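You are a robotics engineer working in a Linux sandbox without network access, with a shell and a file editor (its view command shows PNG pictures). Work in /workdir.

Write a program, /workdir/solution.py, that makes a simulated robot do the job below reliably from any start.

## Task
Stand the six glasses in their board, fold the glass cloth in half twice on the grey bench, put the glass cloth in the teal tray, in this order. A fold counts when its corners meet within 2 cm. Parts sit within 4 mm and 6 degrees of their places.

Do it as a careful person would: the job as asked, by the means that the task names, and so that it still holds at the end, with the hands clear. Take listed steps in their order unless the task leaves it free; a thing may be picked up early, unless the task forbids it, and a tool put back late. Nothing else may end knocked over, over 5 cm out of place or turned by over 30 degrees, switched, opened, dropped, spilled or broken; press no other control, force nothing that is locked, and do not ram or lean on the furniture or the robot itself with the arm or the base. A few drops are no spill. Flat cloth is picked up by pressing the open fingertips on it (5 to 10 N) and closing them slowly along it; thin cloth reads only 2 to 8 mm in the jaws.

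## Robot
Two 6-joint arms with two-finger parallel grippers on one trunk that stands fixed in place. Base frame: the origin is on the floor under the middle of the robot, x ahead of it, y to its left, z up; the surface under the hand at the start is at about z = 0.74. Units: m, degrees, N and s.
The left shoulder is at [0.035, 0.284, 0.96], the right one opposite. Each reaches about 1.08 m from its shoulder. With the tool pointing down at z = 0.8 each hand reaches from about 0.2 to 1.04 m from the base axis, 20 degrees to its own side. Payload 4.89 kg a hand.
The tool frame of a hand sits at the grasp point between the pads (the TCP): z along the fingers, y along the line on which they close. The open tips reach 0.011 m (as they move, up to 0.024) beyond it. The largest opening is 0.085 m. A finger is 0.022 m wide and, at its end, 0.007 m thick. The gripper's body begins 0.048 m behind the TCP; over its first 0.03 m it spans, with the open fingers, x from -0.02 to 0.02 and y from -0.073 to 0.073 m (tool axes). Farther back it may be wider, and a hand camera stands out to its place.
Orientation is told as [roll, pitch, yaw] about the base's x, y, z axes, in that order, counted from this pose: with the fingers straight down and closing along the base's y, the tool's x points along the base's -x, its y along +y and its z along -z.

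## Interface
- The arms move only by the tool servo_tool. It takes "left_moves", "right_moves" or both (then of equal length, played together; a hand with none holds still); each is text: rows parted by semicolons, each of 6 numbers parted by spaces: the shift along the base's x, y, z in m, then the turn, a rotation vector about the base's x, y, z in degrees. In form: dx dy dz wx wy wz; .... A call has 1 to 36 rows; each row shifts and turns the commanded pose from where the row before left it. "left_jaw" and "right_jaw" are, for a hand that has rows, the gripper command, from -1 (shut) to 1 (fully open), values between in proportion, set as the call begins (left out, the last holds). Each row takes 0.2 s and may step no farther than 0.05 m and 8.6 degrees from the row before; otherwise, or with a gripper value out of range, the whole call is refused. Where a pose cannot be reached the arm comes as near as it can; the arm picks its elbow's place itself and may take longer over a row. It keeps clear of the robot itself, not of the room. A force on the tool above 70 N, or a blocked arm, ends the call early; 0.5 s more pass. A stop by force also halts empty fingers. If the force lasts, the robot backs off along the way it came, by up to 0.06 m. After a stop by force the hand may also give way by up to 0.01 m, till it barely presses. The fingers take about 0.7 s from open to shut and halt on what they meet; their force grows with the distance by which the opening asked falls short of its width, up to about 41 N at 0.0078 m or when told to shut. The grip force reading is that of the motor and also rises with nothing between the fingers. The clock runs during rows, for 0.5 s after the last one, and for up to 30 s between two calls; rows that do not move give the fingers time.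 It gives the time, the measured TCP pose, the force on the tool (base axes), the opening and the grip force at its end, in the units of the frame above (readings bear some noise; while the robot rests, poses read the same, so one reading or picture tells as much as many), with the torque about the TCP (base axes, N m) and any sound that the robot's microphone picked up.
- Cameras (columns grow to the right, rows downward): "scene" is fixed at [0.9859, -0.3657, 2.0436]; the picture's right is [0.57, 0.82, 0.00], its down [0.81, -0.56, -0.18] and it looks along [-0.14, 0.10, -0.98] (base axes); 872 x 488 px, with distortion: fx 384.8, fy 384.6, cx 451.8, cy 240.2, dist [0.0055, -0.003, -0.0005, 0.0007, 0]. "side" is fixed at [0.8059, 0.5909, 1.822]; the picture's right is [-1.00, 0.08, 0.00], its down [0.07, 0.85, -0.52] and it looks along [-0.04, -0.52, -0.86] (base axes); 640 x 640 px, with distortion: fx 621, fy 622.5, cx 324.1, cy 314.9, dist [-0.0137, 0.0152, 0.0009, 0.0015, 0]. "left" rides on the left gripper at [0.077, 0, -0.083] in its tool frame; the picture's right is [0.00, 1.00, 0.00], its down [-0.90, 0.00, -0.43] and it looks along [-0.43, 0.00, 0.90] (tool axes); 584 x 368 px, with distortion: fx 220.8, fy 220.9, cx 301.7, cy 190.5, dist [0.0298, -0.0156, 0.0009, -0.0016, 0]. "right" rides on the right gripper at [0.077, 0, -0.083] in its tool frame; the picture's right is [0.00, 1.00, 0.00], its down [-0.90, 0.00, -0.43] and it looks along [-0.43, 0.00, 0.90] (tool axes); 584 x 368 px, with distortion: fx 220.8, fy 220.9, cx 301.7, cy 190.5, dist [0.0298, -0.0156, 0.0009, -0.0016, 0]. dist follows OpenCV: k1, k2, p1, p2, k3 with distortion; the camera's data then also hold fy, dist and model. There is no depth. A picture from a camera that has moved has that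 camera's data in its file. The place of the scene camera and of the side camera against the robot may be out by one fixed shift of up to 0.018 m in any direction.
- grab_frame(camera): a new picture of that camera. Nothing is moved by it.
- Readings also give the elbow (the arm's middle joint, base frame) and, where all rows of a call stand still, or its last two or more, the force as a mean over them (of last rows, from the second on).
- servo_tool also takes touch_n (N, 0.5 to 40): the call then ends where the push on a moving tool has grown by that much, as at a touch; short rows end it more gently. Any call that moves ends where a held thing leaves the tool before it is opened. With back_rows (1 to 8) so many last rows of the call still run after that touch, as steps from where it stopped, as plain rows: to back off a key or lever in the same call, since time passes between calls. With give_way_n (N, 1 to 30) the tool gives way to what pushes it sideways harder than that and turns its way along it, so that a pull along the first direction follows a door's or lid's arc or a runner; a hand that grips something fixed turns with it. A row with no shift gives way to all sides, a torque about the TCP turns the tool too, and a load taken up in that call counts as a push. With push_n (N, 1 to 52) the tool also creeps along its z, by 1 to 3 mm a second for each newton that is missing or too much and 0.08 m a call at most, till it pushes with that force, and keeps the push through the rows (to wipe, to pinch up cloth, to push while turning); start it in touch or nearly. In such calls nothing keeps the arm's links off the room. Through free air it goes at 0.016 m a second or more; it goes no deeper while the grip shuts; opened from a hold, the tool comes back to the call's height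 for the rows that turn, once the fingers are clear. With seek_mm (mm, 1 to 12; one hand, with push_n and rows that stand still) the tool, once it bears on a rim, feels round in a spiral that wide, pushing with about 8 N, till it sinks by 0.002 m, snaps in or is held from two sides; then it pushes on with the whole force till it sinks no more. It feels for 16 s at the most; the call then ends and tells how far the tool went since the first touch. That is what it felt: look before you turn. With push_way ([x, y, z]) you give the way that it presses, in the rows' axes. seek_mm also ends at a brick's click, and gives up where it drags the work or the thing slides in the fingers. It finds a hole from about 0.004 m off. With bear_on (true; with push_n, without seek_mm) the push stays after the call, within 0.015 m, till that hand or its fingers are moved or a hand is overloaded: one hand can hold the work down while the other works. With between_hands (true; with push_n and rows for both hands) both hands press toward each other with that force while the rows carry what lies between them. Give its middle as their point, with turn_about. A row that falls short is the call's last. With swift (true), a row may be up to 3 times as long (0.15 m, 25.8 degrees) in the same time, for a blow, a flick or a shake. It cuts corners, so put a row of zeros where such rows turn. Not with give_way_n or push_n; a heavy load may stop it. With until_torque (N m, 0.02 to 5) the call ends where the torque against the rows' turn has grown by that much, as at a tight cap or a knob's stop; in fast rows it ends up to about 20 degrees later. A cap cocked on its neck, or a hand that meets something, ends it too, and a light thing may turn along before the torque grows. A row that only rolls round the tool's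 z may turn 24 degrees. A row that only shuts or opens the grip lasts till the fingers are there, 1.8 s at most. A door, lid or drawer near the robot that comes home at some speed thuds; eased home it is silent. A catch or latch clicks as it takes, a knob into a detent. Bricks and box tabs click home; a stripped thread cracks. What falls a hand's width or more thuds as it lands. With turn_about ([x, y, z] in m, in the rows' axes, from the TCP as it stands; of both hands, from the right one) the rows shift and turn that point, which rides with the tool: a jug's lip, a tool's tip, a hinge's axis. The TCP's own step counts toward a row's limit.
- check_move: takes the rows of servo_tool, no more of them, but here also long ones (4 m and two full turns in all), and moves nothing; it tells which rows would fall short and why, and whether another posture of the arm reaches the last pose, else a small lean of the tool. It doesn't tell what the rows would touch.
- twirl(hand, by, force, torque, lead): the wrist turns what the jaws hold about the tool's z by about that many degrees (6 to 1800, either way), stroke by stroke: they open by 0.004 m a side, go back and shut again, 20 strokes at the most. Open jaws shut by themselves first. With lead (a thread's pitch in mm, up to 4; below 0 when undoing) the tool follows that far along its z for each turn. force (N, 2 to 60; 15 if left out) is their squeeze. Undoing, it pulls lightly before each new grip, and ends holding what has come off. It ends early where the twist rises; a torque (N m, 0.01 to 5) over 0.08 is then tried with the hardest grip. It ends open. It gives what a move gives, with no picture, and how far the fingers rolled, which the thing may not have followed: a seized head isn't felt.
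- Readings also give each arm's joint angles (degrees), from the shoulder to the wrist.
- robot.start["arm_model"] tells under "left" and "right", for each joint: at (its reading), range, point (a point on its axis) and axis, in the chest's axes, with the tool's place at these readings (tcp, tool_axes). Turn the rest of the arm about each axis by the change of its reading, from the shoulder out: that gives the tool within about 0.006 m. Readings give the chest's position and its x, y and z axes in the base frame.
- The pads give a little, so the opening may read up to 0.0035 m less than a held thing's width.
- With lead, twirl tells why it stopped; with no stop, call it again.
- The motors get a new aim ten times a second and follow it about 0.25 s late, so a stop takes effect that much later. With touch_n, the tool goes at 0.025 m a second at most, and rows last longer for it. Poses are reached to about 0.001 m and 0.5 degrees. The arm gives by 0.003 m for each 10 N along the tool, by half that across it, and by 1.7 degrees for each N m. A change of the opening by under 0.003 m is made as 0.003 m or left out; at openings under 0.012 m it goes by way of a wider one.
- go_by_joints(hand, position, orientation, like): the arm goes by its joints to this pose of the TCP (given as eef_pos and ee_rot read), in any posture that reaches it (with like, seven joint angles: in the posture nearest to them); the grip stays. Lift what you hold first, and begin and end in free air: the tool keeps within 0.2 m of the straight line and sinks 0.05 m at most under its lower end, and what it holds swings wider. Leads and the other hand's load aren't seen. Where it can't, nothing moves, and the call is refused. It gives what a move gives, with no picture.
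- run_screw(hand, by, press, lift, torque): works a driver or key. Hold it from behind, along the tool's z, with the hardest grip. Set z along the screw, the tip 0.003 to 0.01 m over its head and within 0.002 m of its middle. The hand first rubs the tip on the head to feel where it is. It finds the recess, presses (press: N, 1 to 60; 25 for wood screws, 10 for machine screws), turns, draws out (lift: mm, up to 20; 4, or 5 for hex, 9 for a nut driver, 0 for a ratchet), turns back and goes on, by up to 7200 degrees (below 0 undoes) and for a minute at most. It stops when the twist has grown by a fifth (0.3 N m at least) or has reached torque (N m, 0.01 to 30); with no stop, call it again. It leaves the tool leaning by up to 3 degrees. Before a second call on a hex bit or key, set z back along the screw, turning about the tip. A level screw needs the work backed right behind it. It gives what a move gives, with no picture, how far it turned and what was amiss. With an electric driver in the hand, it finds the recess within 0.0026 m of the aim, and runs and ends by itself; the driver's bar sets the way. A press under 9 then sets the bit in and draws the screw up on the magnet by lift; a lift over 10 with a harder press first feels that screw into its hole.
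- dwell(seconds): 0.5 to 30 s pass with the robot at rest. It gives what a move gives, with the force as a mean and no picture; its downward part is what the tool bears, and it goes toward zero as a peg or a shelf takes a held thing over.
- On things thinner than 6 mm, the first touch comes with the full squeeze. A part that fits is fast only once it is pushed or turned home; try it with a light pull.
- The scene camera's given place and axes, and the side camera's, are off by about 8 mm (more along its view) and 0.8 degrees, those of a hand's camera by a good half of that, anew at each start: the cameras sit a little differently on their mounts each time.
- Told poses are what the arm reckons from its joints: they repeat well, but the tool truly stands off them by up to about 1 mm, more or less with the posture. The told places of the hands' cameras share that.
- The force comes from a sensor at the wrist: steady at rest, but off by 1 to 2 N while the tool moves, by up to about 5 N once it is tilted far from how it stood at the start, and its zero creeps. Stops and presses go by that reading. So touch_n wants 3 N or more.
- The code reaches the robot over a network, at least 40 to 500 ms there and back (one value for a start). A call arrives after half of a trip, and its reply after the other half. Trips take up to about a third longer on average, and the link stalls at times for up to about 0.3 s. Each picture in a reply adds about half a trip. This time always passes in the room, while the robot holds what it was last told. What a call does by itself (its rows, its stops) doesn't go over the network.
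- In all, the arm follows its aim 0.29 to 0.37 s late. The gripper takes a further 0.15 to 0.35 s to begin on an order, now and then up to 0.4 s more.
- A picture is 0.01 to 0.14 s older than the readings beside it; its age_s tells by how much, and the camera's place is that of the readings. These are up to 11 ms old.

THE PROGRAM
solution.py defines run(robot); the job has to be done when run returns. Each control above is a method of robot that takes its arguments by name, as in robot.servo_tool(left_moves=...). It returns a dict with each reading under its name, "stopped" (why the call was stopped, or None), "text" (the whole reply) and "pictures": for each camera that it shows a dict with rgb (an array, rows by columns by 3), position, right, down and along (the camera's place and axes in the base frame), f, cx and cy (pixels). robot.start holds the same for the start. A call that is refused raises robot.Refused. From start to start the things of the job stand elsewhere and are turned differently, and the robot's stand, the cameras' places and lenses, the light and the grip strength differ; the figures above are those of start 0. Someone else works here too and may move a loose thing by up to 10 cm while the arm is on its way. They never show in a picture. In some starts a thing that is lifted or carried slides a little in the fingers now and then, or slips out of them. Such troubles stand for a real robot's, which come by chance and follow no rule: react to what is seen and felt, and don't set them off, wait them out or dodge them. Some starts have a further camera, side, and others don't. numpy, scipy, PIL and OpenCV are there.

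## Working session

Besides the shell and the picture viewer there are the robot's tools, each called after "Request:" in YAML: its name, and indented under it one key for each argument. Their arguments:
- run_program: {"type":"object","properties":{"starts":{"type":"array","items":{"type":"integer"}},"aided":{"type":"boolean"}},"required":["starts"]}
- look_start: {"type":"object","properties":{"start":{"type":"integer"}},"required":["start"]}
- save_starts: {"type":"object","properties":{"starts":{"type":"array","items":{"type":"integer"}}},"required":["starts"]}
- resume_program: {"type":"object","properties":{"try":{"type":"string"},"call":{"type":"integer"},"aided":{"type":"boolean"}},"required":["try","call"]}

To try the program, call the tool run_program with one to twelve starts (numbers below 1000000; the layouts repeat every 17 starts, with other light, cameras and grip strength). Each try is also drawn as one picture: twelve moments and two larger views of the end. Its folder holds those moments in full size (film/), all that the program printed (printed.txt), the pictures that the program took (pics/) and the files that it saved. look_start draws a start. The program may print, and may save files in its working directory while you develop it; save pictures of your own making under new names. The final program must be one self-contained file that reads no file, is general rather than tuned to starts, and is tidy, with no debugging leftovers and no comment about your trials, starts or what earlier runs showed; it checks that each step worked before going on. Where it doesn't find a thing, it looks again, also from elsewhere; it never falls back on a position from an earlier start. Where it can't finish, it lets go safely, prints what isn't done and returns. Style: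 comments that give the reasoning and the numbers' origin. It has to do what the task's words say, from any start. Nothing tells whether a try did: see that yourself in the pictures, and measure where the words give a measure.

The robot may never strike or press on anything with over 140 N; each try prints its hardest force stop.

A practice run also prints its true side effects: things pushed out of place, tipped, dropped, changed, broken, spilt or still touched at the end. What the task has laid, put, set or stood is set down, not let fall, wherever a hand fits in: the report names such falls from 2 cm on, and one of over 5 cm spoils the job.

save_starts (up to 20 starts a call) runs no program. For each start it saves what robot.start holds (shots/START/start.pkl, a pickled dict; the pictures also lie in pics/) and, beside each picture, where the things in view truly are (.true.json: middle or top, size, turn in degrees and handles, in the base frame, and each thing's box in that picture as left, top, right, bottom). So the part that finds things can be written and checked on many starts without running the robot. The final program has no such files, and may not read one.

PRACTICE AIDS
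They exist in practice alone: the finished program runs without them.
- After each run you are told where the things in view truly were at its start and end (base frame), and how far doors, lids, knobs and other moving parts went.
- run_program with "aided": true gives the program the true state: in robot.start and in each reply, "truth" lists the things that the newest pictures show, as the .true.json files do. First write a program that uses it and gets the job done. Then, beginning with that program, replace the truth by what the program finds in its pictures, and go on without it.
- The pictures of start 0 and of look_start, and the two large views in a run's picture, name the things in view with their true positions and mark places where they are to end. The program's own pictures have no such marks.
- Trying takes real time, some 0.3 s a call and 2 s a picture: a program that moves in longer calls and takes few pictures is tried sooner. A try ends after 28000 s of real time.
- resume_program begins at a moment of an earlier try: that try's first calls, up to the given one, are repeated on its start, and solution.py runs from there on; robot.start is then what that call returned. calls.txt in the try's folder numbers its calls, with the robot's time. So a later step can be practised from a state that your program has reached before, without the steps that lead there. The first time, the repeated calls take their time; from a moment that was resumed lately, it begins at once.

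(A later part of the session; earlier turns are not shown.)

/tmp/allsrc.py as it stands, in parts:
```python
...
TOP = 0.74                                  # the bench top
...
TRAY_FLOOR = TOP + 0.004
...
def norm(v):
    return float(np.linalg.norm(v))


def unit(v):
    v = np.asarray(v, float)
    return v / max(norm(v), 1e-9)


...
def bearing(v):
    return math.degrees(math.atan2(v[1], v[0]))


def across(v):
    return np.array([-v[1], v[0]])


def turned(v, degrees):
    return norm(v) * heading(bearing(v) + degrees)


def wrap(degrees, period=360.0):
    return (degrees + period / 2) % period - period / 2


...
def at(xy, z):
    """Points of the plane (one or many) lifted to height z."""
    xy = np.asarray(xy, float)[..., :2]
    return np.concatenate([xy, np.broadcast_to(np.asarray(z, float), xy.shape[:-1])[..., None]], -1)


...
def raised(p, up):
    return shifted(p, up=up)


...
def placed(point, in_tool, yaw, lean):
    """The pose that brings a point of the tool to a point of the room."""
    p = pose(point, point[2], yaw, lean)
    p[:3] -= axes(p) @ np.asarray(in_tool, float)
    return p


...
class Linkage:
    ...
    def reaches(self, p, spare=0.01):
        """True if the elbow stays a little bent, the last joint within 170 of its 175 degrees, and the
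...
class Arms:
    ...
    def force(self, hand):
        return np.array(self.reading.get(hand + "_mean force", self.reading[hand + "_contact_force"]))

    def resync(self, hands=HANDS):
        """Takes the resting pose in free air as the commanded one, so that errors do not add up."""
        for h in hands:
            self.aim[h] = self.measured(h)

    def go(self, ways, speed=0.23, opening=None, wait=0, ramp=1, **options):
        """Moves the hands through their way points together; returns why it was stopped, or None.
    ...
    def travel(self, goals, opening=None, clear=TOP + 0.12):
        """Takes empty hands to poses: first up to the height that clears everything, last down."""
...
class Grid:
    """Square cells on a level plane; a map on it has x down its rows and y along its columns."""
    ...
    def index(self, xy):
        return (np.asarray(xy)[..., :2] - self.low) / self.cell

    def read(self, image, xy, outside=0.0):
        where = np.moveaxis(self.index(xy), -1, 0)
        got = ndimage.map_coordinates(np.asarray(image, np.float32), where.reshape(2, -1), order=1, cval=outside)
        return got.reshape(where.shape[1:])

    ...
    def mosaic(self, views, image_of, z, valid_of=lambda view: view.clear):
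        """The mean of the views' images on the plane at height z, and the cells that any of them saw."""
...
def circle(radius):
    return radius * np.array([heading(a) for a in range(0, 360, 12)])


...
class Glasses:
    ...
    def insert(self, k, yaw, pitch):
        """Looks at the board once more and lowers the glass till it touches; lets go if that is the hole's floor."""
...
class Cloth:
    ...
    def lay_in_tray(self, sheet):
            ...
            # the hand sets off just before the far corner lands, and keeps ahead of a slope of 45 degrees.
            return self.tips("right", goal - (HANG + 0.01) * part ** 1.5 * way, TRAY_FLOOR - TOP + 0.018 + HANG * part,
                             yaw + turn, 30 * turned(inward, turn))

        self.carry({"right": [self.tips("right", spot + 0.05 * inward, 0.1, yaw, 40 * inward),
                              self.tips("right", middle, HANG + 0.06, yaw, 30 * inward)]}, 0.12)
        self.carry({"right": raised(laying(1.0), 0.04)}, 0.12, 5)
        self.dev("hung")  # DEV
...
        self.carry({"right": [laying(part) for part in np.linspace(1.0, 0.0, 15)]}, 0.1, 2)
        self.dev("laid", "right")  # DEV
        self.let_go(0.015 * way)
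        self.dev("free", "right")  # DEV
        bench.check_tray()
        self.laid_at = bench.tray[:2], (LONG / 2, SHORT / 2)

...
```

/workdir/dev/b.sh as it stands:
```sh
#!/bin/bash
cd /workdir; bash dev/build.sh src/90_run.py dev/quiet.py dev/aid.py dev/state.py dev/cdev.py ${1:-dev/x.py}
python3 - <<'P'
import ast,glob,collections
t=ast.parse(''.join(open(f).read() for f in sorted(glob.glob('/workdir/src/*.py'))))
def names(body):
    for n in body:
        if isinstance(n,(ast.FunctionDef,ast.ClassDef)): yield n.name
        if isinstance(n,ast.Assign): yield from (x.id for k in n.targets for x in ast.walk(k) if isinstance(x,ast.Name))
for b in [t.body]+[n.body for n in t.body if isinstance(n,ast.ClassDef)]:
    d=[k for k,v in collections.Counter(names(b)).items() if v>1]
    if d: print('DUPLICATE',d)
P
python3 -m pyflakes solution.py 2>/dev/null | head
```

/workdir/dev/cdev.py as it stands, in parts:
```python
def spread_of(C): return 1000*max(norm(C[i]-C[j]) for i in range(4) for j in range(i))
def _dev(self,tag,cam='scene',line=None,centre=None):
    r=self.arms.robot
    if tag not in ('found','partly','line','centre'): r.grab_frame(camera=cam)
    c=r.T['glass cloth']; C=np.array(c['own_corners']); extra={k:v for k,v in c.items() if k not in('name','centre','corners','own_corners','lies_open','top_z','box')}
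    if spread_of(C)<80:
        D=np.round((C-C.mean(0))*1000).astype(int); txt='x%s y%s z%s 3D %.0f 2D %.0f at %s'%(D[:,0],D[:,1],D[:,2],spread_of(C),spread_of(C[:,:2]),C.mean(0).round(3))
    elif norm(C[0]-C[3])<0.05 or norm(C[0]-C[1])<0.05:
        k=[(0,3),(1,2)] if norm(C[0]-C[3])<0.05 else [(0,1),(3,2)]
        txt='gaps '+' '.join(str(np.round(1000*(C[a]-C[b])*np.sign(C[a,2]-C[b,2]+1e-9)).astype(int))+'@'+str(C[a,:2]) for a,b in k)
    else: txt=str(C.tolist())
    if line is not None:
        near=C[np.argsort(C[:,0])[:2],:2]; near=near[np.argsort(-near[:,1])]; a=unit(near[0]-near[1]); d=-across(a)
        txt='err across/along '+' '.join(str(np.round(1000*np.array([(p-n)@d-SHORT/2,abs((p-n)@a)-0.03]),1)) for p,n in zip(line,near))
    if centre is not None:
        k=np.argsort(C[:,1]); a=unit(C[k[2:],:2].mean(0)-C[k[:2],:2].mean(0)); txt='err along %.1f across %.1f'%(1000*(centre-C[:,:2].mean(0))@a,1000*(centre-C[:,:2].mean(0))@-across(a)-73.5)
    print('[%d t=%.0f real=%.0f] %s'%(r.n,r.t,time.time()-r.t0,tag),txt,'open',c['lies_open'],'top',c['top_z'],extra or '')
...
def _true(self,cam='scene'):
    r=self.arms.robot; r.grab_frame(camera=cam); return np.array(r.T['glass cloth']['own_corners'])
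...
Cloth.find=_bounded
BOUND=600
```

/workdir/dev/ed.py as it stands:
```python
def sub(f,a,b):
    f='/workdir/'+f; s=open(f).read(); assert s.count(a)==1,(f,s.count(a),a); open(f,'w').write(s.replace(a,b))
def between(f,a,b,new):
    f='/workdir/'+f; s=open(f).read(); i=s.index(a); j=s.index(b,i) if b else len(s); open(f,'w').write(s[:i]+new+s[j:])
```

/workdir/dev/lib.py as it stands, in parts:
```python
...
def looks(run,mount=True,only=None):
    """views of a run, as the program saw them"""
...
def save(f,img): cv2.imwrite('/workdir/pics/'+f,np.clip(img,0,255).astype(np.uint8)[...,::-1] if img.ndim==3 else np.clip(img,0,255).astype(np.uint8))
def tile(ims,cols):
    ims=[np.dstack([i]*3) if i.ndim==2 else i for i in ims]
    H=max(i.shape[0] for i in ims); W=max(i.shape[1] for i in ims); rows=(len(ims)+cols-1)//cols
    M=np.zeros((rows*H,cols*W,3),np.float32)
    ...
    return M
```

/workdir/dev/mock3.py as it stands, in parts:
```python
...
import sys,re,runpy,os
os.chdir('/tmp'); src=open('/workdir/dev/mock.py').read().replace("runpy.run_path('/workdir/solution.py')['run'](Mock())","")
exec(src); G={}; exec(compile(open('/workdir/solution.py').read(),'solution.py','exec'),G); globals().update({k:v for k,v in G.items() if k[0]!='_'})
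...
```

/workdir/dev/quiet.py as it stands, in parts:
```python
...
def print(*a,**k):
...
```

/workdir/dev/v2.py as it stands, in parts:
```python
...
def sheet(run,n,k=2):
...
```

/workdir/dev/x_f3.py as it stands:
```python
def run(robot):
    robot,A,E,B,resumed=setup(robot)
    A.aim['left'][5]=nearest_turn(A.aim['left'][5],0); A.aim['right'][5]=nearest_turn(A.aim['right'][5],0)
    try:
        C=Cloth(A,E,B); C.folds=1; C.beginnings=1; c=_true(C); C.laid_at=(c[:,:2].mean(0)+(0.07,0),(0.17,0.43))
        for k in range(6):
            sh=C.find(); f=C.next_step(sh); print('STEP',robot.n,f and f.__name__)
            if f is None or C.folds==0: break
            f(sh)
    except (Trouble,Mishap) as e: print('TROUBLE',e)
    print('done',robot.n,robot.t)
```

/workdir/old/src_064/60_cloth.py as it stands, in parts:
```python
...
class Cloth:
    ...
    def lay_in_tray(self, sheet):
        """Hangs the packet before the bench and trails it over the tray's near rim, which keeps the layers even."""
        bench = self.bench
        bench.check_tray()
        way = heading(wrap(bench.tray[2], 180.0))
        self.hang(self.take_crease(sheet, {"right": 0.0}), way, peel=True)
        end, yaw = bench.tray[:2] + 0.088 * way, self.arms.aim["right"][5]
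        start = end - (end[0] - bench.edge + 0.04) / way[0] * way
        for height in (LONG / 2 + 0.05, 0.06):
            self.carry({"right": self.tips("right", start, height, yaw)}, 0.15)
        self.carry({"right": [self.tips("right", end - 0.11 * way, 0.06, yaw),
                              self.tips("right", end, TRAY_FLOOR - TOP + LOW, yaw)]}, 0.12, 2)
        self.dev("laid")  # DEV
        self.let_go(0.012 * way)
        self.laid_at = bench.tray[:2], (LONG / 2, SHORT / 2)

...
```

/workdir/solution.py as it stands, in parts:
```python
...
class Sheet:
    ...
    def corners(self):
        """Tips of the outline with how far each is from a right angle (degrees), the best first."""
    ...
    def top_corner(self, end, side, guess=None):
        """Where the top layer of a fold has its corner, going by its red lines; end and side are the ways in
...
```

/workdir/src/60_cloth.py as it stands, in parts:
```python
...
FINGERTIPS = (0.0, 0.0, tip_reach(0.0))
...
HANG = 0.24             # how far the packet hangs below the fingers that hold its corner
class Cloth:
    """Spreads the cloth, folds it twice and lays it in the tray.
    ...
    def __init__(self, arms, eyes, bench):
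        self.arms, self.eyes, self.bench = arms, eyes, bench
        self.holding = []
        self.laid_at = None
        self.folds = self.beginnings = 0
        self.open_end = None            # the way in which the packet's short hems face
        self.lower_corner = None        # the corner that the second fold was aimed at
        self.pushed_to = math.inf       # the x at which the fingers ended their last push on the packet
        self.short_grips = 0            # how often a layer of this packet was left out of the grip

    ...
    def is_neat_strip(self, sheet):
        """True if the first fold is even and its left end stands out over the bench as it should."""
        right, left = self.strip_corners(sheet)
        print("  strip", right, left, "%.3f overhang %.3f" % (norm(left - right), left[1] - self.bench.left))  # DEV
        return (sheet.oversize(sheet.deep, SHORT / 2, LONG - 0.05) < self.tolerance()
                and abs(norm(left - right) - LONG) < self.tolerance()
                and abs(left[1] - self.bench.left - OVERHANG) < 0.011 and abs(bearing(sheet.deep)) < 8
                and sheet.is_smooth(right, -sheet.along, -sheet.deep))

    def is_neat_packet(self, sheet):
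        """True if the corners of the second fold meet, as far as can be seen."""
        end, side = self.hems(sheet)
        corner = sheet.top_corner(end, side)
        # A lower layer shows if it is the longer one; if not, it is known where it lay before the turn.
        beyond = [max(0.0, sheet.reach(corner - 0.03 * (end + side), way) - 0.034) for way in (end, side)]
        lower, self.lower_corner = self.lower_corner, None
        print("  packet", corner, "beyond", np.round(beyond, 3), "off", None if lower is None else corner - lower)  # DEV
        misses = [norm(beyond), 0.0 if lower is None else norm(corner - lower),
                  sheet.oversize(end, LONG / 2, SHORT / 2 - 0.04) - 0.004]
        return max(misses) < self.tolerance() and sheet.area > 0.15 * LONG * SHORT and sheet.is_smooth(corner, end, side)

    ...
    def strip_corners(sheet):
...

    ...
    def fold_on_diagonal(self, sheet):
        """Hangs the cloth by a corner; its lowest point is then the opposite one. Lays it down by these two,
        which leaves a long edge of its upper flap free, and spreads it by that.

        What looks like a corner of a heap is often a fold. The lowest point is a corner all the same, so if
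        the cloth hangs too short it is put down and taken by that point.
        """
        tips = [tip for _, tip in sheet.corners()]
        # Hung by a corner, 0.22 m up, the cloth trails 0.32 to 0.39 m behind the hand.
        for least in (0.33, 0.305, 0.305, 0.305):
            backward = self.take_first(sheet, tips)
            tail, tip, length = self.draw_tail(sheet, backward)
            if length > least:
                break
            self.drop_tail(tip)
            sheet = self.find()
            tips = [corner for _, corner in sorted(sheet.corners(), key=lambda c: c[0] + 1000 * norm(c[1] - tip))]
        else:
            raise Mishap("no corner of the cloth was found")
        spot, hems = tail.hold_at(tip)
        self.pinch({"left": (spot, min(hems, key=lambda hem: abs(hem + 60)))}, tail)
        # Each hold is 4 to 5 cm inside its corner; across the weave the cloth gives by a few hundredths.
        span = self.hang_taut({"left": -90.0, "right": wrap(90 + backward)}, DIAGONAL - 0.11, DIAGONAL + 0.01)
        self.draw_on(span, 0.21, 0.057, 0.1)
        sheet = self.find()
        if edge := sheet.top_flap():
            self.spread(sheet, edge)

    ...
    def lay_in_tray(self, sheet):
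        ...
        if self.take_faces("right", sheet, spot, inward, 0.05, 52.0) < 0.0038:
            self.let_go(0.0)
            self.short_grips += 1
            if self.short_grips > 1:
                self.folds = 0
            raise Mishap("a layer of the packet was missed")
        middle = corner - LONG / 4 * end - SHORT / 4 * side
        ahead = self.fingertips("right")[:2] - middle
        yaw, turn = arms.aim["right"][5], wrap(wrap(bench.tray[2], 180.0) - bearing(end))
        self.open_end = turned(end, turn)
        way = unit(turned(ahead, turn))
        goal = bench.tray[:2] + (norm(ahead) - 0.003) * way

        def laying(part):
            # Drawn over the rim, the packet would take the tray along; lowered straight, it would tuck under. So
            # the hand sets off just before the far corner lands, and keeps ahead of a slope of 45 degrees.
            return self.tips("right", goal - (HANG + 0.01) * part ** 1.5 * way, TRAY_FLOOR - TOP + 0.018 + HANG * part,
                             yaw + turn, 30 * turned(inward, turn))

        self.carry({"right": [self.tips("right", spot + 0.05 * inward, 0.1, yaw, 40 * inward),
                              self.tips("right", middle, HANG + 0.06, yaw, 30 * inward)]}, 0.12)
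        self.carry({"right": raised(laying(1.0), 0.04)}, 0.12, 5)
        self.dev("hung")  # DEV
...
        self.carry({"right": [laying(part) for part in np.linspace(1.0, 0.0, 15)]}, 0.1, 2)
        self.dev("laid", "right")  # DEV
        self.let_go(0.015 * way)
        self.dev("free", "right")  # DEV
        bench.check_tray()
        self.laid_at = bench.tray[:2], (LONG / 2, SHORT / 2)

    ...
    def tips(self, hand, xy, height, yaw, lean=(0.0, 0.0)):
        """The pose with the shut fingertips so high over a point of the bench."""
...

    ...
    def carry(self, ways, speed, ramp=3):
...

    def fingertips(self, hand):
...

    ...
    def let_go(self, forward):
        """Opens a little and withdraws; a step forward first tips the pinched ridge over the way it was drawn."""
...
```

View /workdir/pics/a.png

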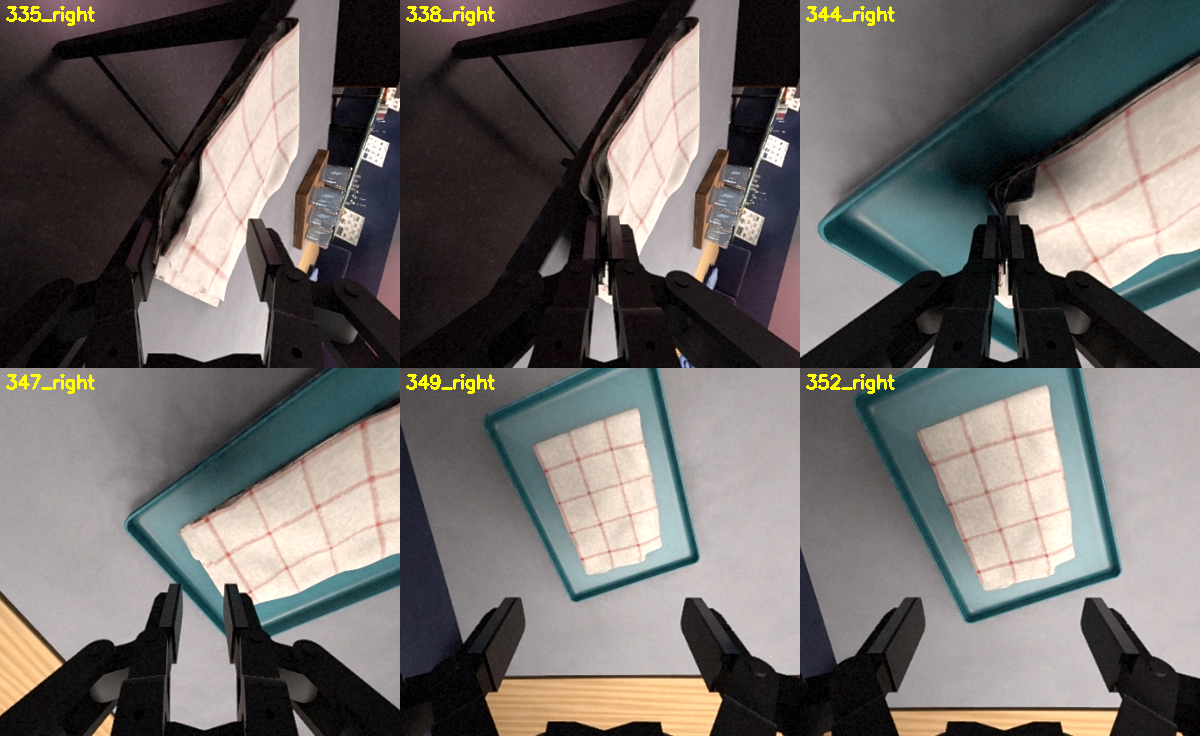

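```bash
cd /workdir; cat > /tmp/t2.py <<'E'
import re,glob,numpy as np
np.set_printoptions(linewidth=200)
R=[]
for f in sorted(glob.glob('runs/07[0-3]*/log.txt')):
    L=open(f).read().split('\n')
    for i,l in enumerate(L):
        if '] over x' in l:
            g=lambda l:[np.array(m.split(),int) for m in re.findall(r'[xyz]\[([^\]]*)\]',l)]
            x,y,z=g(l); o=np.argsort(z)
            nx=[k for k in L[i+1:i+8] if 'found x' in k]; pk=[k for k in L[i+1:i+8] if k.startswith('  packet')]
            if not nx: continue
            X,Y,Z=g(nx[0]); fa=[k for k in L[i-4:i] if 'faces' in k]
            lo=o[:2][np.argsort(Z[o[:2]])]; hi=o[2:][np.argsort(Z[o[2:]])]; o=np.r_[lo,hi]
            print(f[5:17],fa[0][8:13] if fa else '','x',X[o]-X[o[1]],'y',Y[o]-Y[o[1]],'z',Z[o]-Z[o[0]],re.search(r'3D \d+ 2D \d+',nx[0]).group(0),pk[0][pk[0].index('beyond'):] if pk else '')
            R.append(np.r_[X[o]-X[o[1]],Y[o]-Y[o[1]]])
print(np.median(R,0))
E
python3 /tmp/t2.py
```

```text
070_start88/ 2.40  x [ 2  0  1 -1] y [-4  0 -4  7] z [ 0  4  6 10] 3D 15 2D 11 beyond [0.004 0.   ] off [0.0025 0.0017]
071_start88/ 2.40  x [2 0 3 1] y [-5  0 -4  6] z [ 0  4  5 10] 3D 15 2D 11 beyond [0.003 0.   ] off [0.0049 0.0007]
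072_start102 2.40  x [ 2  0 -2 -1] y [ 0  0 12 11] z [0 4 3 5] 3D 13 2D 13 beyond [0.003 0.   ] off [-0.0007  0.0026]
072_start104 2.80  x [ 1  0  4 10] y [1 0 4 4] z [ 0  8  8 15] 3D 18 2D 11 beyond [0.005 0.001] off [0.0039 0.0109]
072_start105 2.30  x [-2  0  1  0] y [ 3  0 -4  0] z [0 1 1 5] 3D 8 2D 8 beyond [0.001 0.   ] off [0.0036 0.0017]
072_start107 2.70  x [-1  0 11 -2] y [ 2  0 -8 -1] z [0 7 6 9] 3D 17 2D 16 beyond [0.    0.002] off [ 0.0093 -0.0059]
072_start107 2.40  x [4 0 3 6] y [-11   0  16   3] z [ 0  9  6 12] 3D 28 2D 27 beyond [0.014 0.   ] off [0.0043 0.0089]
072_start109 3.20  x [2 0 3 0] y [ -8   0  -7 -10] z [0 0 3 6] 3D 12 2D 10 beyond [0. 0.] off [-0.0076 -0.009 ]
072_start110 2.70  x [1 0 4 3] y [  2   0 -14 -13] z [ 0  2  1 14] 3D 21 2D 16 beyond [0.    0.001] off [ 0.0052 -0.0097]
072_start111 2.50  x [9 0 2 0] y [-11   0   1   9] z [ 0  5 13 15] 3D 27 2D 22 beyond [0.008 0.   ] off [0.0054 0.0042]
072_start112 3.00  x [-2  0  1  6] y [3 0 0 0] z [ 0  8 10 17] 3D 19 2D 9 beyond [0. 0.] off [0.0077 0.001 ]
072_start112 3.00  x [-1  0  0  4] y [ 2  0 -9 -5] z [ 0  7 10 20] 3D 22 2D 11 beyond [0. 0.] off [ 0.0033 -0.0076]
072_start114 2.40  x [-1  0  7  7] y [3 0 6 7] z [ 0  1 11 14] 3D 17 2D 10 beyond [0.001 0.   ] off [-0.0026  0.0036]
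072_start115 2.40  x [1 0 5 2] y [ 4  0 -6  3] z [ 0  9 10 14] 3D 15 2D 11 beyond [0.009 0.   ] off [0.0033 0.0097]
072_start118 2.40  x [ 3  0  2 -1] y [-6  0  0 11] z [ 0  1 15 20] 3D 27 2D 17 beyond [0.004 0.   ] off [-0.0032  0.0053]
073_start88/ 2.40  x [2 0 3 1] y [-6  0 -5  6] z [ 0  4  6 11] 3D 16 2D 12 beyond [0.004 0.   ] off [0.0059 0.0018]
[ 1.5  0.   3.   1.   0.5  0.  -4.   3.5]
```

```bash
cd /workdir; cat > /tmp/t3.py <<'E'
import sys,re,glob; sys.path.insert(0,'/workdir/dev')
from lib import *
ims=[]
for d in sorted(glob.glob('runs/07[23]*')):
    run=d.split('/')[1]; L=open(d+'/log.txt').read().split('\n')
    for i,l in enumerate(L):
        m=re.match(r'\[(\d+) t=\S+ real=\S+\] found x',l)
        if not m or not L[i+1].startswith('  packet'): continue
        if 'off None' in L[i+1] and 'free' not in ''.join(L[i-4:i]): continue
        V=looks(run,only=[int(m.group(1))])
        if not V: continue
        v=V[0]; c=[t for t in v.j['truth'] if t['name']=='glass cloth']
        if not c: continue
        C=np.array(c[0]['own_corners']); mid=C.mean(0)
        g=Grid(mid[:2]-0.06,mid[:2]+0.06,0.0005)
        im=np.dstack([g.mosaic([v],lambda w:w.rgb[...,k],mid[2])[0] for k in range(3)]); im=np.ascontiguousarray(np.clip(255*(im/np.percentile(im,99.5))**1.5,0,255).astype(np.uint8))
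        for k,col in zip(np.argsort(C[:,2]),[(255,0,0),(255,160,0),(0,200,0),(0,0,255)]):
            p=(C[k,:2]-g.low)/g.cell; cv2.circle(im,(int(p[1]),int(p[0])),3,col,-1)
        e=np.array(re.search(r'packet \[([^\]]*)\]',L[i+1]).group(1).split(),float); p=(e-g.low)/g.cell; cv2.drawMarker(im,(int(p[1]),int(p[0])),(255,0,255),0,12,1)
        cv2.putText(im,'%s %s %s'%(run[9:],m.group(1),re.search(r'3D \d+ 2D \d+',l).group(0)),(3,14),0,0.5,(255,255,0),1); ims.append(im)
print(len(ims)); save('a.png',tile(ims,6))
E
python3 /tmp/t3.py; tail -5 runs/073*/looks.jsonl | cut -c1-200; grep -n "" runs/073*/calls.txt | tail -14 | cut -c1-150
```

```text
22
{"n": 36, "t": 541.8, "hand": "left", "tool": [0.6392, 0.2447, 0.9257, -9.800601881947834, 0.1667690486145861, 0.18285393436227082], "opening": 0.0852, "mount": [0.0005999894251435796, 0.0008253751275
{"n": 39, "t": 548.4, "hand": "right", "tool": [0.886, -0.3713, 1.0098, -4.199846361619702, 0.6005376664424168, -0.022001202021755262], "opening": 0.0852, "mount": [-0.001010440925984504, 0.0033161677
{"n": 42, "t": 554.5, "hand": "right", "tool": [0.5041, 0.1476, 0.8129, 33.543438529989565, 39.47285382674211, -40.10288514255862], "opening": 0.0852, "mount": [-0.001010440925984504, 0.00331616772296
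{"n": 61, "t": 593.3, "hand": "right", "tool": [0.8868, -0.3721, 1.0088, -4.0998958507432794, 0.5004269646175341, -0.017897376007994126], "opening": 0.0852, "mount": [-0.001010440925984504, 0.00331616
{"n": 64, "t": 596.6, "hand": "right", "tool": [0.8994, -0.3706, 0.9451, -5.899994000706693, 0.10017694760539039, -0.005153277066114015], "opening": 0.0852, "mount": [-0.001010440925984504, 0.00331616
293:293 567.3 s grab_frame
294:294 571.9 s servo_tool
295:295 579.2 s servo_tool
296:296 579.4 s grab_frame
297:297 585.1 s servo_tool
298:298 585.3 s grab_frame
299:299 587.1 s servo_tool
300:300 589.6 s servo_tool
301:301 589.8 s grab_frame
302:302 593.3 s servo_tool
303:303 593.5 s grab_frame
304:304 594.9 s servo_tool
305:305 596.6 s servo_tool
306:306 596.8 s grab_frame
```

View /workdir/pics/a.png

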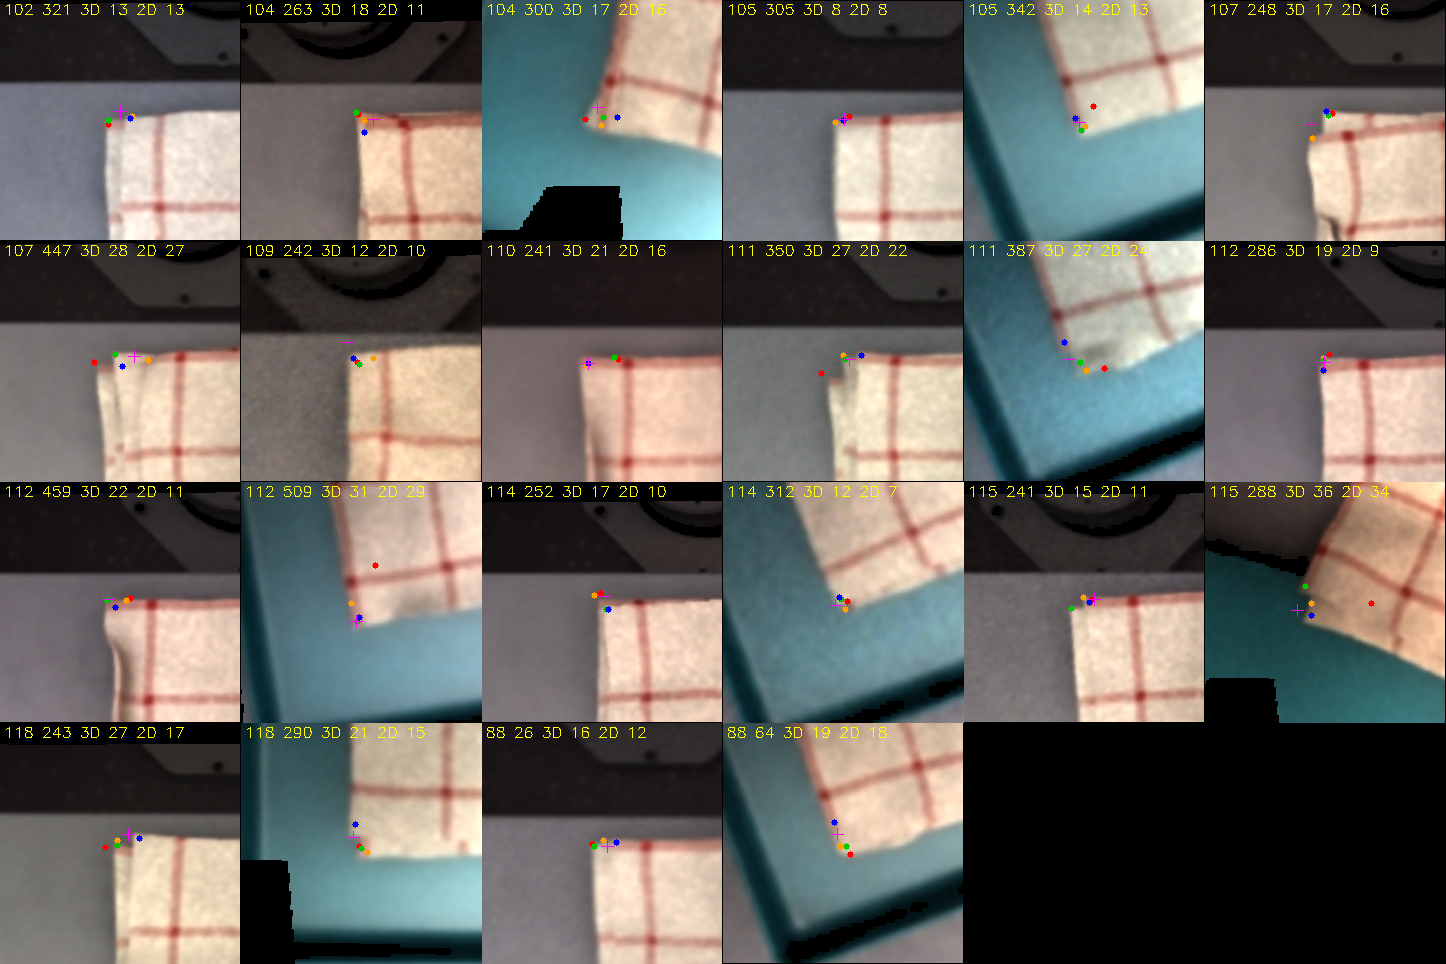

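```bash
cd /workdir; cat > /tmp/e.py <<'E'
import sys; sys.path.insert(0,'/workdir/dev')
from ed import *
f='src/60_cloth.py'
between(f,'''        yaw, turn = arms.aim["right"][5], wrap(wrap(bench.tray[2], 180.0)''','''        self.dev("hung")  # DEV''','''        # It fits in two ways; the hand has more reach if it works toward the robot.
        turn = min((wrap(bench.tray[2] + half - bearing(end)) for half in (0, 180)), key=lambda turn: turned(ahead, turn)[0])
        yaw, way = arms.aim["right"][5], unit(turned(ahead, turn))
        goal = bench.tray[:2] + (norm(ahead) - 0.008) * way
        self.open_end = turned(end, turn)

        def laying(part):
            # Drawn over the rim, the packet would take the tray along; lowered straight, it would tuck under. So
            # the hand sets off just before the far corner lands, and keeps ahead of a slope of 45 degrees. A sharp
            # bend before the fingers shifts the layers, so they end leaning as far as the rim lets them.
            return self.tips("right", goal - (HANG + 0.01) * part ** 1.5 * way, TRAY_FLOOR - TOP + 0.022 + HANG * part,
                             yaw + turn, (46 - 20 * part) * turned(inward, turn))

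        self.carry({"right": [self.tips("right", spot + 0.05 * inward, 0.1, yaw, 40 * inward),
                              self.tips("right", middle, HANG + 0.09, yaw, 26 * inward)]}, 0.12)
        self.carry({"right": [raised(laying(1.0), up) for up in (0.065, 0.02)]}, 0.12, 5)
''')
sub(f,'''        print("  hand", self.fingertips("right"), "way", way, "cloth", self.arms.robot.T.get("glass cloth"))  # DEV
''','')
sub(f,'''        self.dev("laid", "right")  # DEV
''','''        self.dev("laid", "right")  # DEV
        print("  hand", arms.aim["right"], arms.force("right"), "way", way)  # DEV
''')
sub(f,'''        self.let_go(0.015 * way)
''','''        self.let_go(0.012 * way)
''')
E
python3 /tmp/e.py
cat >> dev/cdev.py <<'E'
def pat_trial(C):
    A=C.arms; r=A.robot; c=_true(C); top=c[np.argmax(c[:,2]),:2]; end=C.open_end; side=-across(end)
    yaw=wrap(bearing(end),180.0)
    def P(d,h): return C.tips('right',top-d*(end+side),h,yaw)
    A.travel({'right':P(0.01,0.05)},{'right':0.0}); A.go({'right':P(0.01,0.025)},wait=1); A.go({'right':P(0.01,0.0)},ramp=0,touch_n=5); z=C.fingertips('right')[2]
    A.go({'right':P(0.01,0.06)},speed=0.06,wait=2); A.resync(['right']); print('  pat z %.4f'%z); C.dev('patted')
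    A.go({'right':[P(0.05,0.05),P(0.05,z-TOP+0.004),P(-0.004,z-TOP+0.004),P(-0.006,0.06)]},speed=0.06,wait=2); A.resync(['right']); C.dev('stroked')
_fold=Cloth.fold_and_put_away
def _fold2(self):
    _fold(self); self.dev('FINAL'); print('!final',_true(self).round(3).tolist(),'%.0f'%spread_of(_true(self)))
    try: pat_trial(self)
    except Mishap as e: print('pat',e)
Cloth.fold_and_put_away=_fold2
E
sed -i "s/if f is None or C.folds==0: break/if f is None: pat_trial(C)\n            if f is None or C.folds==0: break/" dev/x_f3.py
bash dev/b.sh dev/x_f3.py; sed -i 's/step(); print(A.aim\[.right.\].round(2),end=. .)/lg=C.let_go; C.let_go=lambda f:(print(A.aim["right"].round(2),end=" "),lg(f)); step()/' dev/mock3.py; timeout 300 python3 dev/mock3.py 0 2>&1 | cut -c1-220 | tail -20
```

```text
0 edge 0.48 [0.577 0.257] fold_across slide_out [ 0.  0. -0.] lay_in_tray [   0.64   -0.37    0.78   36.25  -28.32 -128.  ] None 
1 edge 0.43 [0.527 0.257] fold_across slide_out [-0. -0. -0.] lay_in_tray [   0.66   -0.43    0.78   38.38  -25.36 -123.46] None 
2 edge 0.43 [0.527 0.457] fold_across slide_out [-0. -0.  0.] lay_in_tray [   0.66   -0.24    0.78   24.39  -39.   -147.98] MISHAP the right hand does not reach [ 0.65 -0.21  0.8 ]
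3 edge 0.53 [0.627 0.357] fold_across slide_out [ 0. -0.  0.] lay_in_tray [   0.76   -0.35    0.78   44.63  -11.13 -104.  ] None 
4 edge 0.53 [0.627 0.357] fold_across slide_out [ 0. -0. -0.] lay_in_tray [   0.72   -0.42    0.78   43.98  -13.48 -107.04] None 
5 edge 0.48 [0.577 0.307] fold_across slide_out [ 0. -0.  0.] lay_in_tray [   0.74   -0.39    0.78   36.62  -27.84 -127.24] None 
6 edge 0.43 [0.527 0.307] fold_across slide_out [-0.  0.  0.] lay_in_tray [   0.58   -0.34    0.78   30.21  -34.69 -138.95] None 
7 edge 0.43 [0.527 0.407] fold_across slide_out [-0.  0. -0.] lay_in_tray [   0.69   -0.33    0.78   31.95  -33.09 -136.  ] None 
8 edge 0.58 [0.677 0.357] fold_across slide_out [ 0. -0.  0.] lay_in_tray [   0.74   -0.29    0.78   37.21  -27.04 -126.  ] None 
9 edge 0.48 [0.577 0.257] fold_across slide_out [-0. -0.  0.] lay_in_tray [   0.7    -0.5     0.78   44.93   -9.84 -102.35] None 
10 edge 0.43 [0.527 0.257] fold_across slide_out [-0.  0.  0.] lay_in_tray [   0.55   -0.51    0.78   41.34  -20.17 -116.  ] None 
11 edge 0.53 [0.627 0.407] fold_across slide_out [ 0. -0. -0.] lay_in_tray [   0.67   -0.33    0.78   33.09  -31.95 -134.  ] None 
12 edge 0.43 [0.527 0.257] fold_across slide_out [-0.  0. -0.] lay_in_tray [   0.65   -0.5     0.78   44.63  -11.13 -104.  ] None 
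13 edge 0.43 [0.527 0.407] fold_across slide_out [ 0.  0. -0.] lay_in_tray [   0.7    -0.33    0.78   31.37  -33.64 -137.  ] None 
14 edge 0.48 [0.577 0.357] fold_across slide_out [-0. -0.  0.] lay_in_tray [   0.72   -0.42    0.78   36.25  -28.32 -128.  ] None 
15 edge 0.58 [0.677 0.457] fold_across slide_out [ 0. -0. -0.] lay_in_tray [   0.76   -0.21    0.78   34.18  -30.78 -132.  ] None 
16 edge 0.53 [0.627 0.257] fold_across slide_out [0. 0. 0.] lay_in_tray [   0.64   -0.43    0.78   37.68  -26.38 -125.  ] None 
```

```bash
cd /workdir; cat > /tmp/e.py <<'E'
import sys; sys.path.insert(0,'/workdir/dev')
from ed import *
f='src/60_cloth.py'
between(f,'''        # It fits in two ways; the hand''','''        goal = bench.tray[:2] + (norm(ahead) - 0.008)''','''        yaw = arms.aim["right"][5]

        def ease(turn):
            # It fits in two ways. The hand has more reach if it works toward the robot, provided it can turn so far.
            withdrawn = at(bench.tray[:2] + 1.7 * turned(ahead, turn), TOP + 0.07)
            p = placed(withdrawn, FINGERTIPS, yaw + turn, 46 * turned(inward, turn))
            return arms.linkage["right"].reaches(p) - turned(ahead, turn)[0] + abs(turn) / -500

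        turn = max((wrap(bench.tray[2] + half - bearing(end)) for half in (0, 180)), key=ease)
        way = unit(turned(ahead, turn))
''')
sub(f,'''            return arms.linkage["right"].reaches(p) - turned(ahead, turn)[0] + abs(turn) / -500
''','''            return (arms.linkage["right"].reaches(p), turn > 0 if turned(ahead, turn)[0] > 0 else -1)
''')
between(f,'''        def ease(turn):''','''        way = unit(turned(ahead, turn))''','''        # It fits in two ways. The hand has more reach if it works toward the robot, provided it can turn so far.
        turn, other = sorted((wrap(bench.tray[2] + half - bearing(end)) for half in (0, 180)),
                             key=lambda turn: turned(ahead, turn)[0])
        withdrawn = at(bench.tray[:2] + 1.7 * turned(ahead, turn), TOP + 0.07)
        if not arms.linkage["right"].reaches(placed(withdrawn, FINGERTIPS, yaw + turn, 46 * turned(inward, turn))):
            turn = other
''')
sub(f,'''        yaw = arms.aim["right"][5]

        # It fits''','''        yaw = arms.aim["right"][5]
        # It fits''')
E
python3 /tmp/e.py; bash dev/b.sh dev/x_f3.py; timeout 300 python3 dev/mock3.py 0 2>&1 | cut -c1-220 | cut -d' ' -f1,10- | tail -20
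```

```text
0  0. -0.] lay_in_tray [   0.64   -0.37    0.78   36.25  -28.32 -128.  ] None 
1 -0.] lay_in_tray [   0.66   -0.43    0.78   38.38  -25.36 -123.46] None 
2  0.] lay_in_tray [  0.78  -0.4    0.78 -24.39  39.    32.02] None 
3 -0.  0.] lay_in_tray [   0.76   -0.35    0.78   44.63  -11.13 -104.  ] None 
4 -0. -0.] lay_in_tray [   0.72   -0.42    0.78   43.98  -13.48 -107.04] None 
5 -0.  0.] lay_in_tray [   0.74   -0.39    0.78   36.62  -27.84 -127.24] None 
6 0.  0.] lay_in_tray [   0.58   -0.34    0.78   30.21  -34.69 -138.95] None 
7 0. -0.] lay_in_tray [   0.69   -0.33    0.78   31.95  -33.09 -136.  ] None 
8 -0.  0.] lay_in_tray [   0.74   -0.29    0.78   37.21  -27.04 -126.  ] None 
9  0.] lay_in_tray [   0.7    -0.5     0.78   44.93   -9.84 -102.35] None 
10 0.  0.] lay_in_tray [   0.55   -0.51    0.78   41.34  -20.17 -116.  ] None 
11 -0. -0.] lay_in_tray [   0.67   -0.33    0.78   33.09  -31.95 -134.  ] None 
12 0. -0.] lay_in_tray [   0.65   -0.5     0.78   44.63  -11.13 -104.  ] None 
13  0. -0.] lay_in_tray [   0.7    -0.33    0.78   31.37  -33.64 -137.  ] None 
14  0.] lay_in_tray [   0.72   -0.42    0.78   36.25  -28.32 -128.  ] None 
15 -0. -0.] lay_in_tray [   0.76   -0.21    0.78   34.18  -30.78 -132.  ] None 
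16 0.] lay_in_tray [   0.64   -0.43    0.78   37.68  -26.38 -125.  ] None 
```

```bash
cd /workdir; for s in 102 107 109 110 112 117; do echo "== $s"; grep -E "GLASSES|mishap|anew|^  tail|flat\?|flaps|\] drawn|faces|stands out|^  strip|stray" runs/072_start$s/log.txt | sed -E 's/ real=[0-9]+//; s/\[\[.*open/ open/; s/width \[.*//; s/flaps \[\[.*\]\]\]/flaps/' | cut -c1-120 | tr '\n' '|' | sed 's/  */ /g' | cut -c1-2600; echo; done
```

```text
== 102
GLASSES 109| flat? crooked 0.049 depth 0.000..0.167 | tail [ 0.5911 -0.1648] 101 length 0.334|[156 t=279] drawn open 0.52 top 0.793 | flaps [ 1. -0.04] 0.393 96.01626730802336|!mishap stopped in row 5 (right hand): the held thing left the tool;| flat? crooked 0.057 depth 0.000..0.173 | tail [ 0.6406 -0.1648] 99 length 0.289| tail [ 0.5251 -0.2398] 80 length 0.377|[248 t=471] drawn open 0.53 top 0.765 | flaps [-0.87 1. ] 0.412 100.14156343296528|[277 t=523] drawn open 0.82 top 0.761 | flat? crooked 0.004 depth 0.245..0.270 | flat? crooked 0.004 depth 0.245..0.270 | flat? crooked 0.004 depth 0.245..0.270 |[295 t=557] drawn gaps [-1 0 5]@[0.504 0.037] [-1 -3 4]@[0.498 0.47 ] open 0.5 top 0.764 | strip [0.4983 0.0401] [0.4991 0.4736] 0.434 overhang 0.025| stray 0.17 dark 0.07| faces 2.40 mm [0.5571 0.4325 0.7567]|!anew from 2| flat? crooked 0.050 depth 0.000..0.155 | tail [ 0.7936 -0.2533] 62 length 0.113| tail [ 0.9976 -0.3418] 70 length 0.109| tail [ 0.5656 -0.1798] 118 length 0.352|[399 t=780] drawn open 0.53 top 0.768 | flaps [ 0.99 -0.86] 0.405 97.56325335487658|[420 t=823] drawn open 0.71 top 0.772 |

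== 107
GLASSES 109| flat? crooked 0.046 depth 0.000..0.158 | tail [ 0.5864 -0.19 ] 94 length 0.334|[156 t=276] drawn open 0.39 top 0.777 | flaps [ 1. -0.74] 0.371 120.04611723581007|[182 t=324] drawn open 0.71 top 0.775 | flat? crooked 0.010 depth 0.113..0.253 |[204 t=368] drawn open 0.87 top 0.757 | flat? crooked 0.004 depth 0.263..0.274 | flat? crooked 0.004 depth 0.263..0.274 | flat? crooked 0.004 depth 0.263..0.274 |[222 t=407] drawn gaps [ -3 -10 1]@[0.502 0.527] [ 1 0 13]@[0.498 0.091] open 0.49 top 0.767 | strip [0.493 0.0865] [0.4952 0.519 ] 0.433 overhang 0.022| stray 0.07 dark 0.05| faces 2.70 mm [0.553 0.4806 0.7567]| stray 0.12 dark 0.06| stands out -0.022| stray 0.10 dark 0.05| stands out 0.013| stray 0.06 dark 0.04| stands out 0.030| faces 3.60 mm [0.4824 0.1074 0.7614]|!anew from 2| flat? crooked 0.054 depth 0.000..0.163 | tail [ 0.5864 -0.2047] 118 length 0.329|!mishap stopped in row 12 (right hand): the held thing left the tool| flat? crooked 0.065 depth 0.000..0.165 | tail [ 0.5684 -0.2287] 101 length 0.339|[376 t=692] drawn open 0.47 top 0.767 | flaps [ 0.98 -0.88] 0.412 104.8856539766485|[403 t=747] drawn open 0.78 top 0.768 | flat? crooked 0.007 depth 0.230..0.259 | flat? crooked 0.007 depth 0.230..0.259 | flat? crooked 0.007 depth 0.230..0.259 |[421 t=785] drawn gaps [-4 11 10]@[0.504 0.085] [-7 -8 9]@[0.507 0.517] open 0.48 top 0.769 | strip [0.4968 0.0952] [0.4973 0.5232] 0.428 overhang 0.026| stray 0.10 dark 0.06| faces 2.40 mm [0.5553 0.4806 0.7567]|!anew from 2| flat? crooked 0.046 depth 0.000..0.152 | tail [ 0.9974 -0.3337] 57 length 0.102|

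== 109
GLASSES 109| flat? crooked 0.052 depth 0.000..0.159 | tail [ 0.7367 -0.1113] 91 length 0.178| tail [ 0.5132 -0.0768] 70 length 0.377|[175 t=330] drawn open 0.58 top 0.77 | flaps [0.08 0.95] 0.412 104.67938917040141|[198 t=378] drawn open 0.94 top 0.762 | flat? crooked 0.001 depth 0.297..0.306 | flat? crooked 0.001 depth 0.297..0.306 | flat? crooked 0.001 depth 0.297..0.306 |[216 t=417] drawn gaps [-2 8 2]@[0.447 0.188] [-1 -2 4]@[0.448 0.622] open 0.49 top 0.764 | strip [0.4448 0.1909] [0.4482 0.6259] 0.435 overhang 0.027| stray 0.14 dark 0.04| faces 3.20 mm [0.5059 0.5828 0.7567]| stray 0.16 dark 0.06| stands out -0.007| stray 0.14 dark 0.05| stands out 0.014| stray 0.15 dark 0.05| stands out 0.016| faces 3.20 mm [0.4328 0.2151 0.7614]|!anew from 2| flat? crooked 0.054 depth 0.000..0.155 | tail [ 0.5552 -0.1455] 147 length 0.310| tail [ 0.5147 -0.171 ] 104 length 0.342|[348 t=672] drawn open 0.55 top 0.769 | flaps [-0.45 0.99] 0.410 107.2576992484901|[369 t=716] drawn open 0.84 top 0.77 | flat? crooked 0.004 depth 0.257..0.262 | flat? crooked 0.004 depth 0.257..0.262 | flat? crooked 0.004 depth 0.257..0.262 |[388 t=758] drawn gaps [-1 8 4]@[0.46 0.187] [-4 9 6]@[0.453 0.61 ] open 0.47 top 0.767 | strip [0.4506 0.1905] [0.4439 0.6234] 0.433 overhang 0.024| stray 0.15 dark 0.12| faces 8.40 mm [0.5026 0.5828 0.7567]|!anew from 2| flat? crooked 0.052 depth 0.000..0.145 | tail [ 0.6047 -0.063 ] 109 length 0.307|

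== 110
GLASSES 122| flat? crooked 0.066 depth 0.000..0.177 | tail [ 0.6673 -0.0501] 102 length 0.371|[175 t=425] drawn open 0.54 top 0.769 | flaps [ 0.99 -0.19] 0.417 96.73819412988819|[197 t=481] drawn open 0.86 top 0.769 | flat? crooked 0.002 depth 0.259..0.272 | flat? crooked 0.002 depth 0.259..0.272 | flat? crooked 0.002 depth 0.259..0.272 |[215 t=524] drawn gaps [ 2 2 11]@[0.597 0.573] [ 0 -2 2]@[0.598 0.143] open 0.49 top 0.77 | strip [0.5953 0.1377] [0.5938 0.5732] 0.436 overhang 0.024| stray 0.08 dark 0.04| faces 2.70 mm [0.6519 0.5321 0.7567]| stray 0.05 dark 0.04| stands out -0.019| stray 0.04 dark 0.04| stands out 0.029| faces 2.70 mm [0.5835 0.1615 0.7614]|!anew from 2| flat? crooked 0.064 depth 0.000..0.165 | tail [ 0.8398 -0.2258] 90 length 0.158|!mishap the cloth has moved| flat? crooked 0.035 depth 0.000..0.121 |!mishap the cloth has moved| flat? crooked 0.035 depth 0.000..0.120 | tail [ 0.7933 -0.1328] 63 length 0.222| tail [ 0.6823 -0.1478] 81 length 0.324|[397 t=956] drawn open 0.51 top 0.762 |

== 112
GLASSES 130| flat? crooked 0.051 depth 0.000..0.164 | tail [ 0.6482 -0.2722] 112 length 0.236| tail [ 0.4907 -0.2782] 98 length 0.376|[200 t=370] drawn open 0.57 top 0.757 | flaps [ 0.98 -0.19] 0.415 101.58541707669495|[221 t=413] drawn open 0.8 top 0.766 | flat? crooked 0.011 depth 0.204..0.273 |[241 t=450] drawn open 0.89 top 0.759 | flat? crooked 0.002 depth 0.268..0.272 | flat? crooked 0.002 depth 0.268..0.272 | flat? crooked 0.002 depth 0.268..0.272 |[260 t=488] drawn gaps [-1 0 5]@[0.45 0.472] [ 3 -1 14]@[0.447 0.04 ] open 0.5 top 0.765 | strip [0.4431 0.0364] [0.4433 0.4719] 0.436 overhang 0.023| stray 0.15 dark 0.05| faces 3.00 mm [0.5013 0.432 0.7567]| stray 0.24 dark 0.04| stands out -0.021| stray 0.17 dark 0.04| stands out 0.029| faces 3.30 mm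 [0.4324 0.07 0.7614]|!anew from 2| flat? crooked 0.052 depth 0.000..0.152 | tail [ 0.6287 -0.2239] 109 length 0.280| tail [ 0.5387 -0.3409] 111 length 0.314|[384 t=724] drawn open 0.58 top 0.764 | flaps [-0.7 -0.24] 0.312 179.86291104746803| flat? crooked 0.018 depth 0.118..0.251 |[414 t=776] drawn open 0.9 top 0.765 | flat? crooked 0.002 depth 0.269..0.274 | flat? crooked 0.002 depth 0.269..0.274 | flat? crooked 0.002 depth 0.269..0.274 |[433 t=811] drawn gaps [-1 2 6]@[0.45 0.472] [ 2 1 13]@[0.448 0.04 ] open 0.5 top 0.764 | strip [0.4442 0.0374] [0.4432 0.4724] 0.435 overhang 0.024| stray 0.16 dark 0.07| faces 3.00 mm [0.5013 0.432 0.7567]| stray 0.21 dark 0.04| stands out -0.018| stray 0.17 dark 0.06| stands out 0.014| stray 0.16 dark 0.05| stands out 0.018| faces 3.70 mm [0.4328 0.0645 0.7614]| stray 0.10 dark 0.05|GLASSES 516|

== 117
GLASSES 117| flat? crooked 0.052 depth 0.000..0.168 | tail [0.7044 0.0252] 103 length 0.332|[167 t=343] drawn open 0.5 top 0.769 | flaps [ 1. -0.15] 0.383 94.46928126117014|[189 t=388] drawn open 0.76 top 0.76 | flat? crooked 0.116 depth 0.000..0.275 | tail [0.7734 0.1182] 71 length 0.335|[229 t=482] drawn open 0.56 top 0.775 | flaps [-0.13 1. ] 0.403 99.31650420797689|!mishap stopped in row 5 (right hand): the held thing left the tool;| flat? crooked 0.056 depth 0.000..0.177 | tail [ 0.8859 -0.0513] 114 length 0.137|!mishap the right hand does not reach [ 0.98 -0.1 ]| flat? crooked 0.040 depth 0.000..0.132 | tail [ 0.7419 -0.1158] 107 length 0.256| tail [ 0.6594 -0.1053] 105 length 0.339|[356 t=769] drawn open 0.53 top 0.77 | flaps [-0.6 1. ] 0.418 103.33866792979526|!mishap stopped in row 19 (right hand): the held thing left the tool|
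```

```bash
cd /workdir; cat > /tmp/e.py <<'E'
import sys; sys.path.insert(0,'/workdir/dev')
from ed import *
f='src/60_cloth.py'
sub(f,'''        self.pushed_to = math.inf       # the x''','''        self.corner = np.zeros(2)       # where a fold was last seen to have a true corner
        self.pushed_to = math.inf       # the x''')
sub(f,'''        right, left = self.strip_corners(sheet)
        print("  strip"''','''        right, left = self.strip_corners(sheet)
        self.corner = right
        print("  strip"''')
sub(f,'''        corner = sheet.top_corner(end, side)
        # A lower layer shows''','''        corner = self.corner = sheet.top_corner(end, side)
        # A lower layer shows''')
sub(f,'''        tips = [tip for _, tip in sheet.corners()]
''','''        tips = [tip for _, tip in sorted(sheet.corners(), key=lambda c: c[0] + 100 * (norm(c[1] - self.corner) > 0.05))]
''')
E
python3 /tmp/e.py; sed -i 's/^BOUND=600/BOUND=720/' dev/cdev.py; rm -rf old/src_074; cp -r src old/src_074; bash dev/b.sh; timeout 300 python3 dev/mock4.py 0 2>&1 | cut -c1-160 | tail -4; bash dev/b.sh; tail -8 solution.py
```

```text
15 taut ['left', 'right'] [0.701 0.172 1.07 ] [ 0.701 -0.212  1.07 ]
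15 drawn ['left', 'right'] [0.888 0.409 0.748] [0.888 0.031 0.748]
15 drawn ['left', 'right'] [0.73  0.645 0.753] [0.73  0.269 0.753]
[]
    except Mishap as e: print('pat',e)
Cloth.fold_and_put_away=_fold2
_sa=Glasses.stand_all
def _sa2(self): _sa(self); print('GLASSES',self.arms.robot.n)
Glasses.stand_all=_sa2
_run=run
def run(robot):
    r=Spy(robot); _run(r); print('done',r.n,r.t)
```

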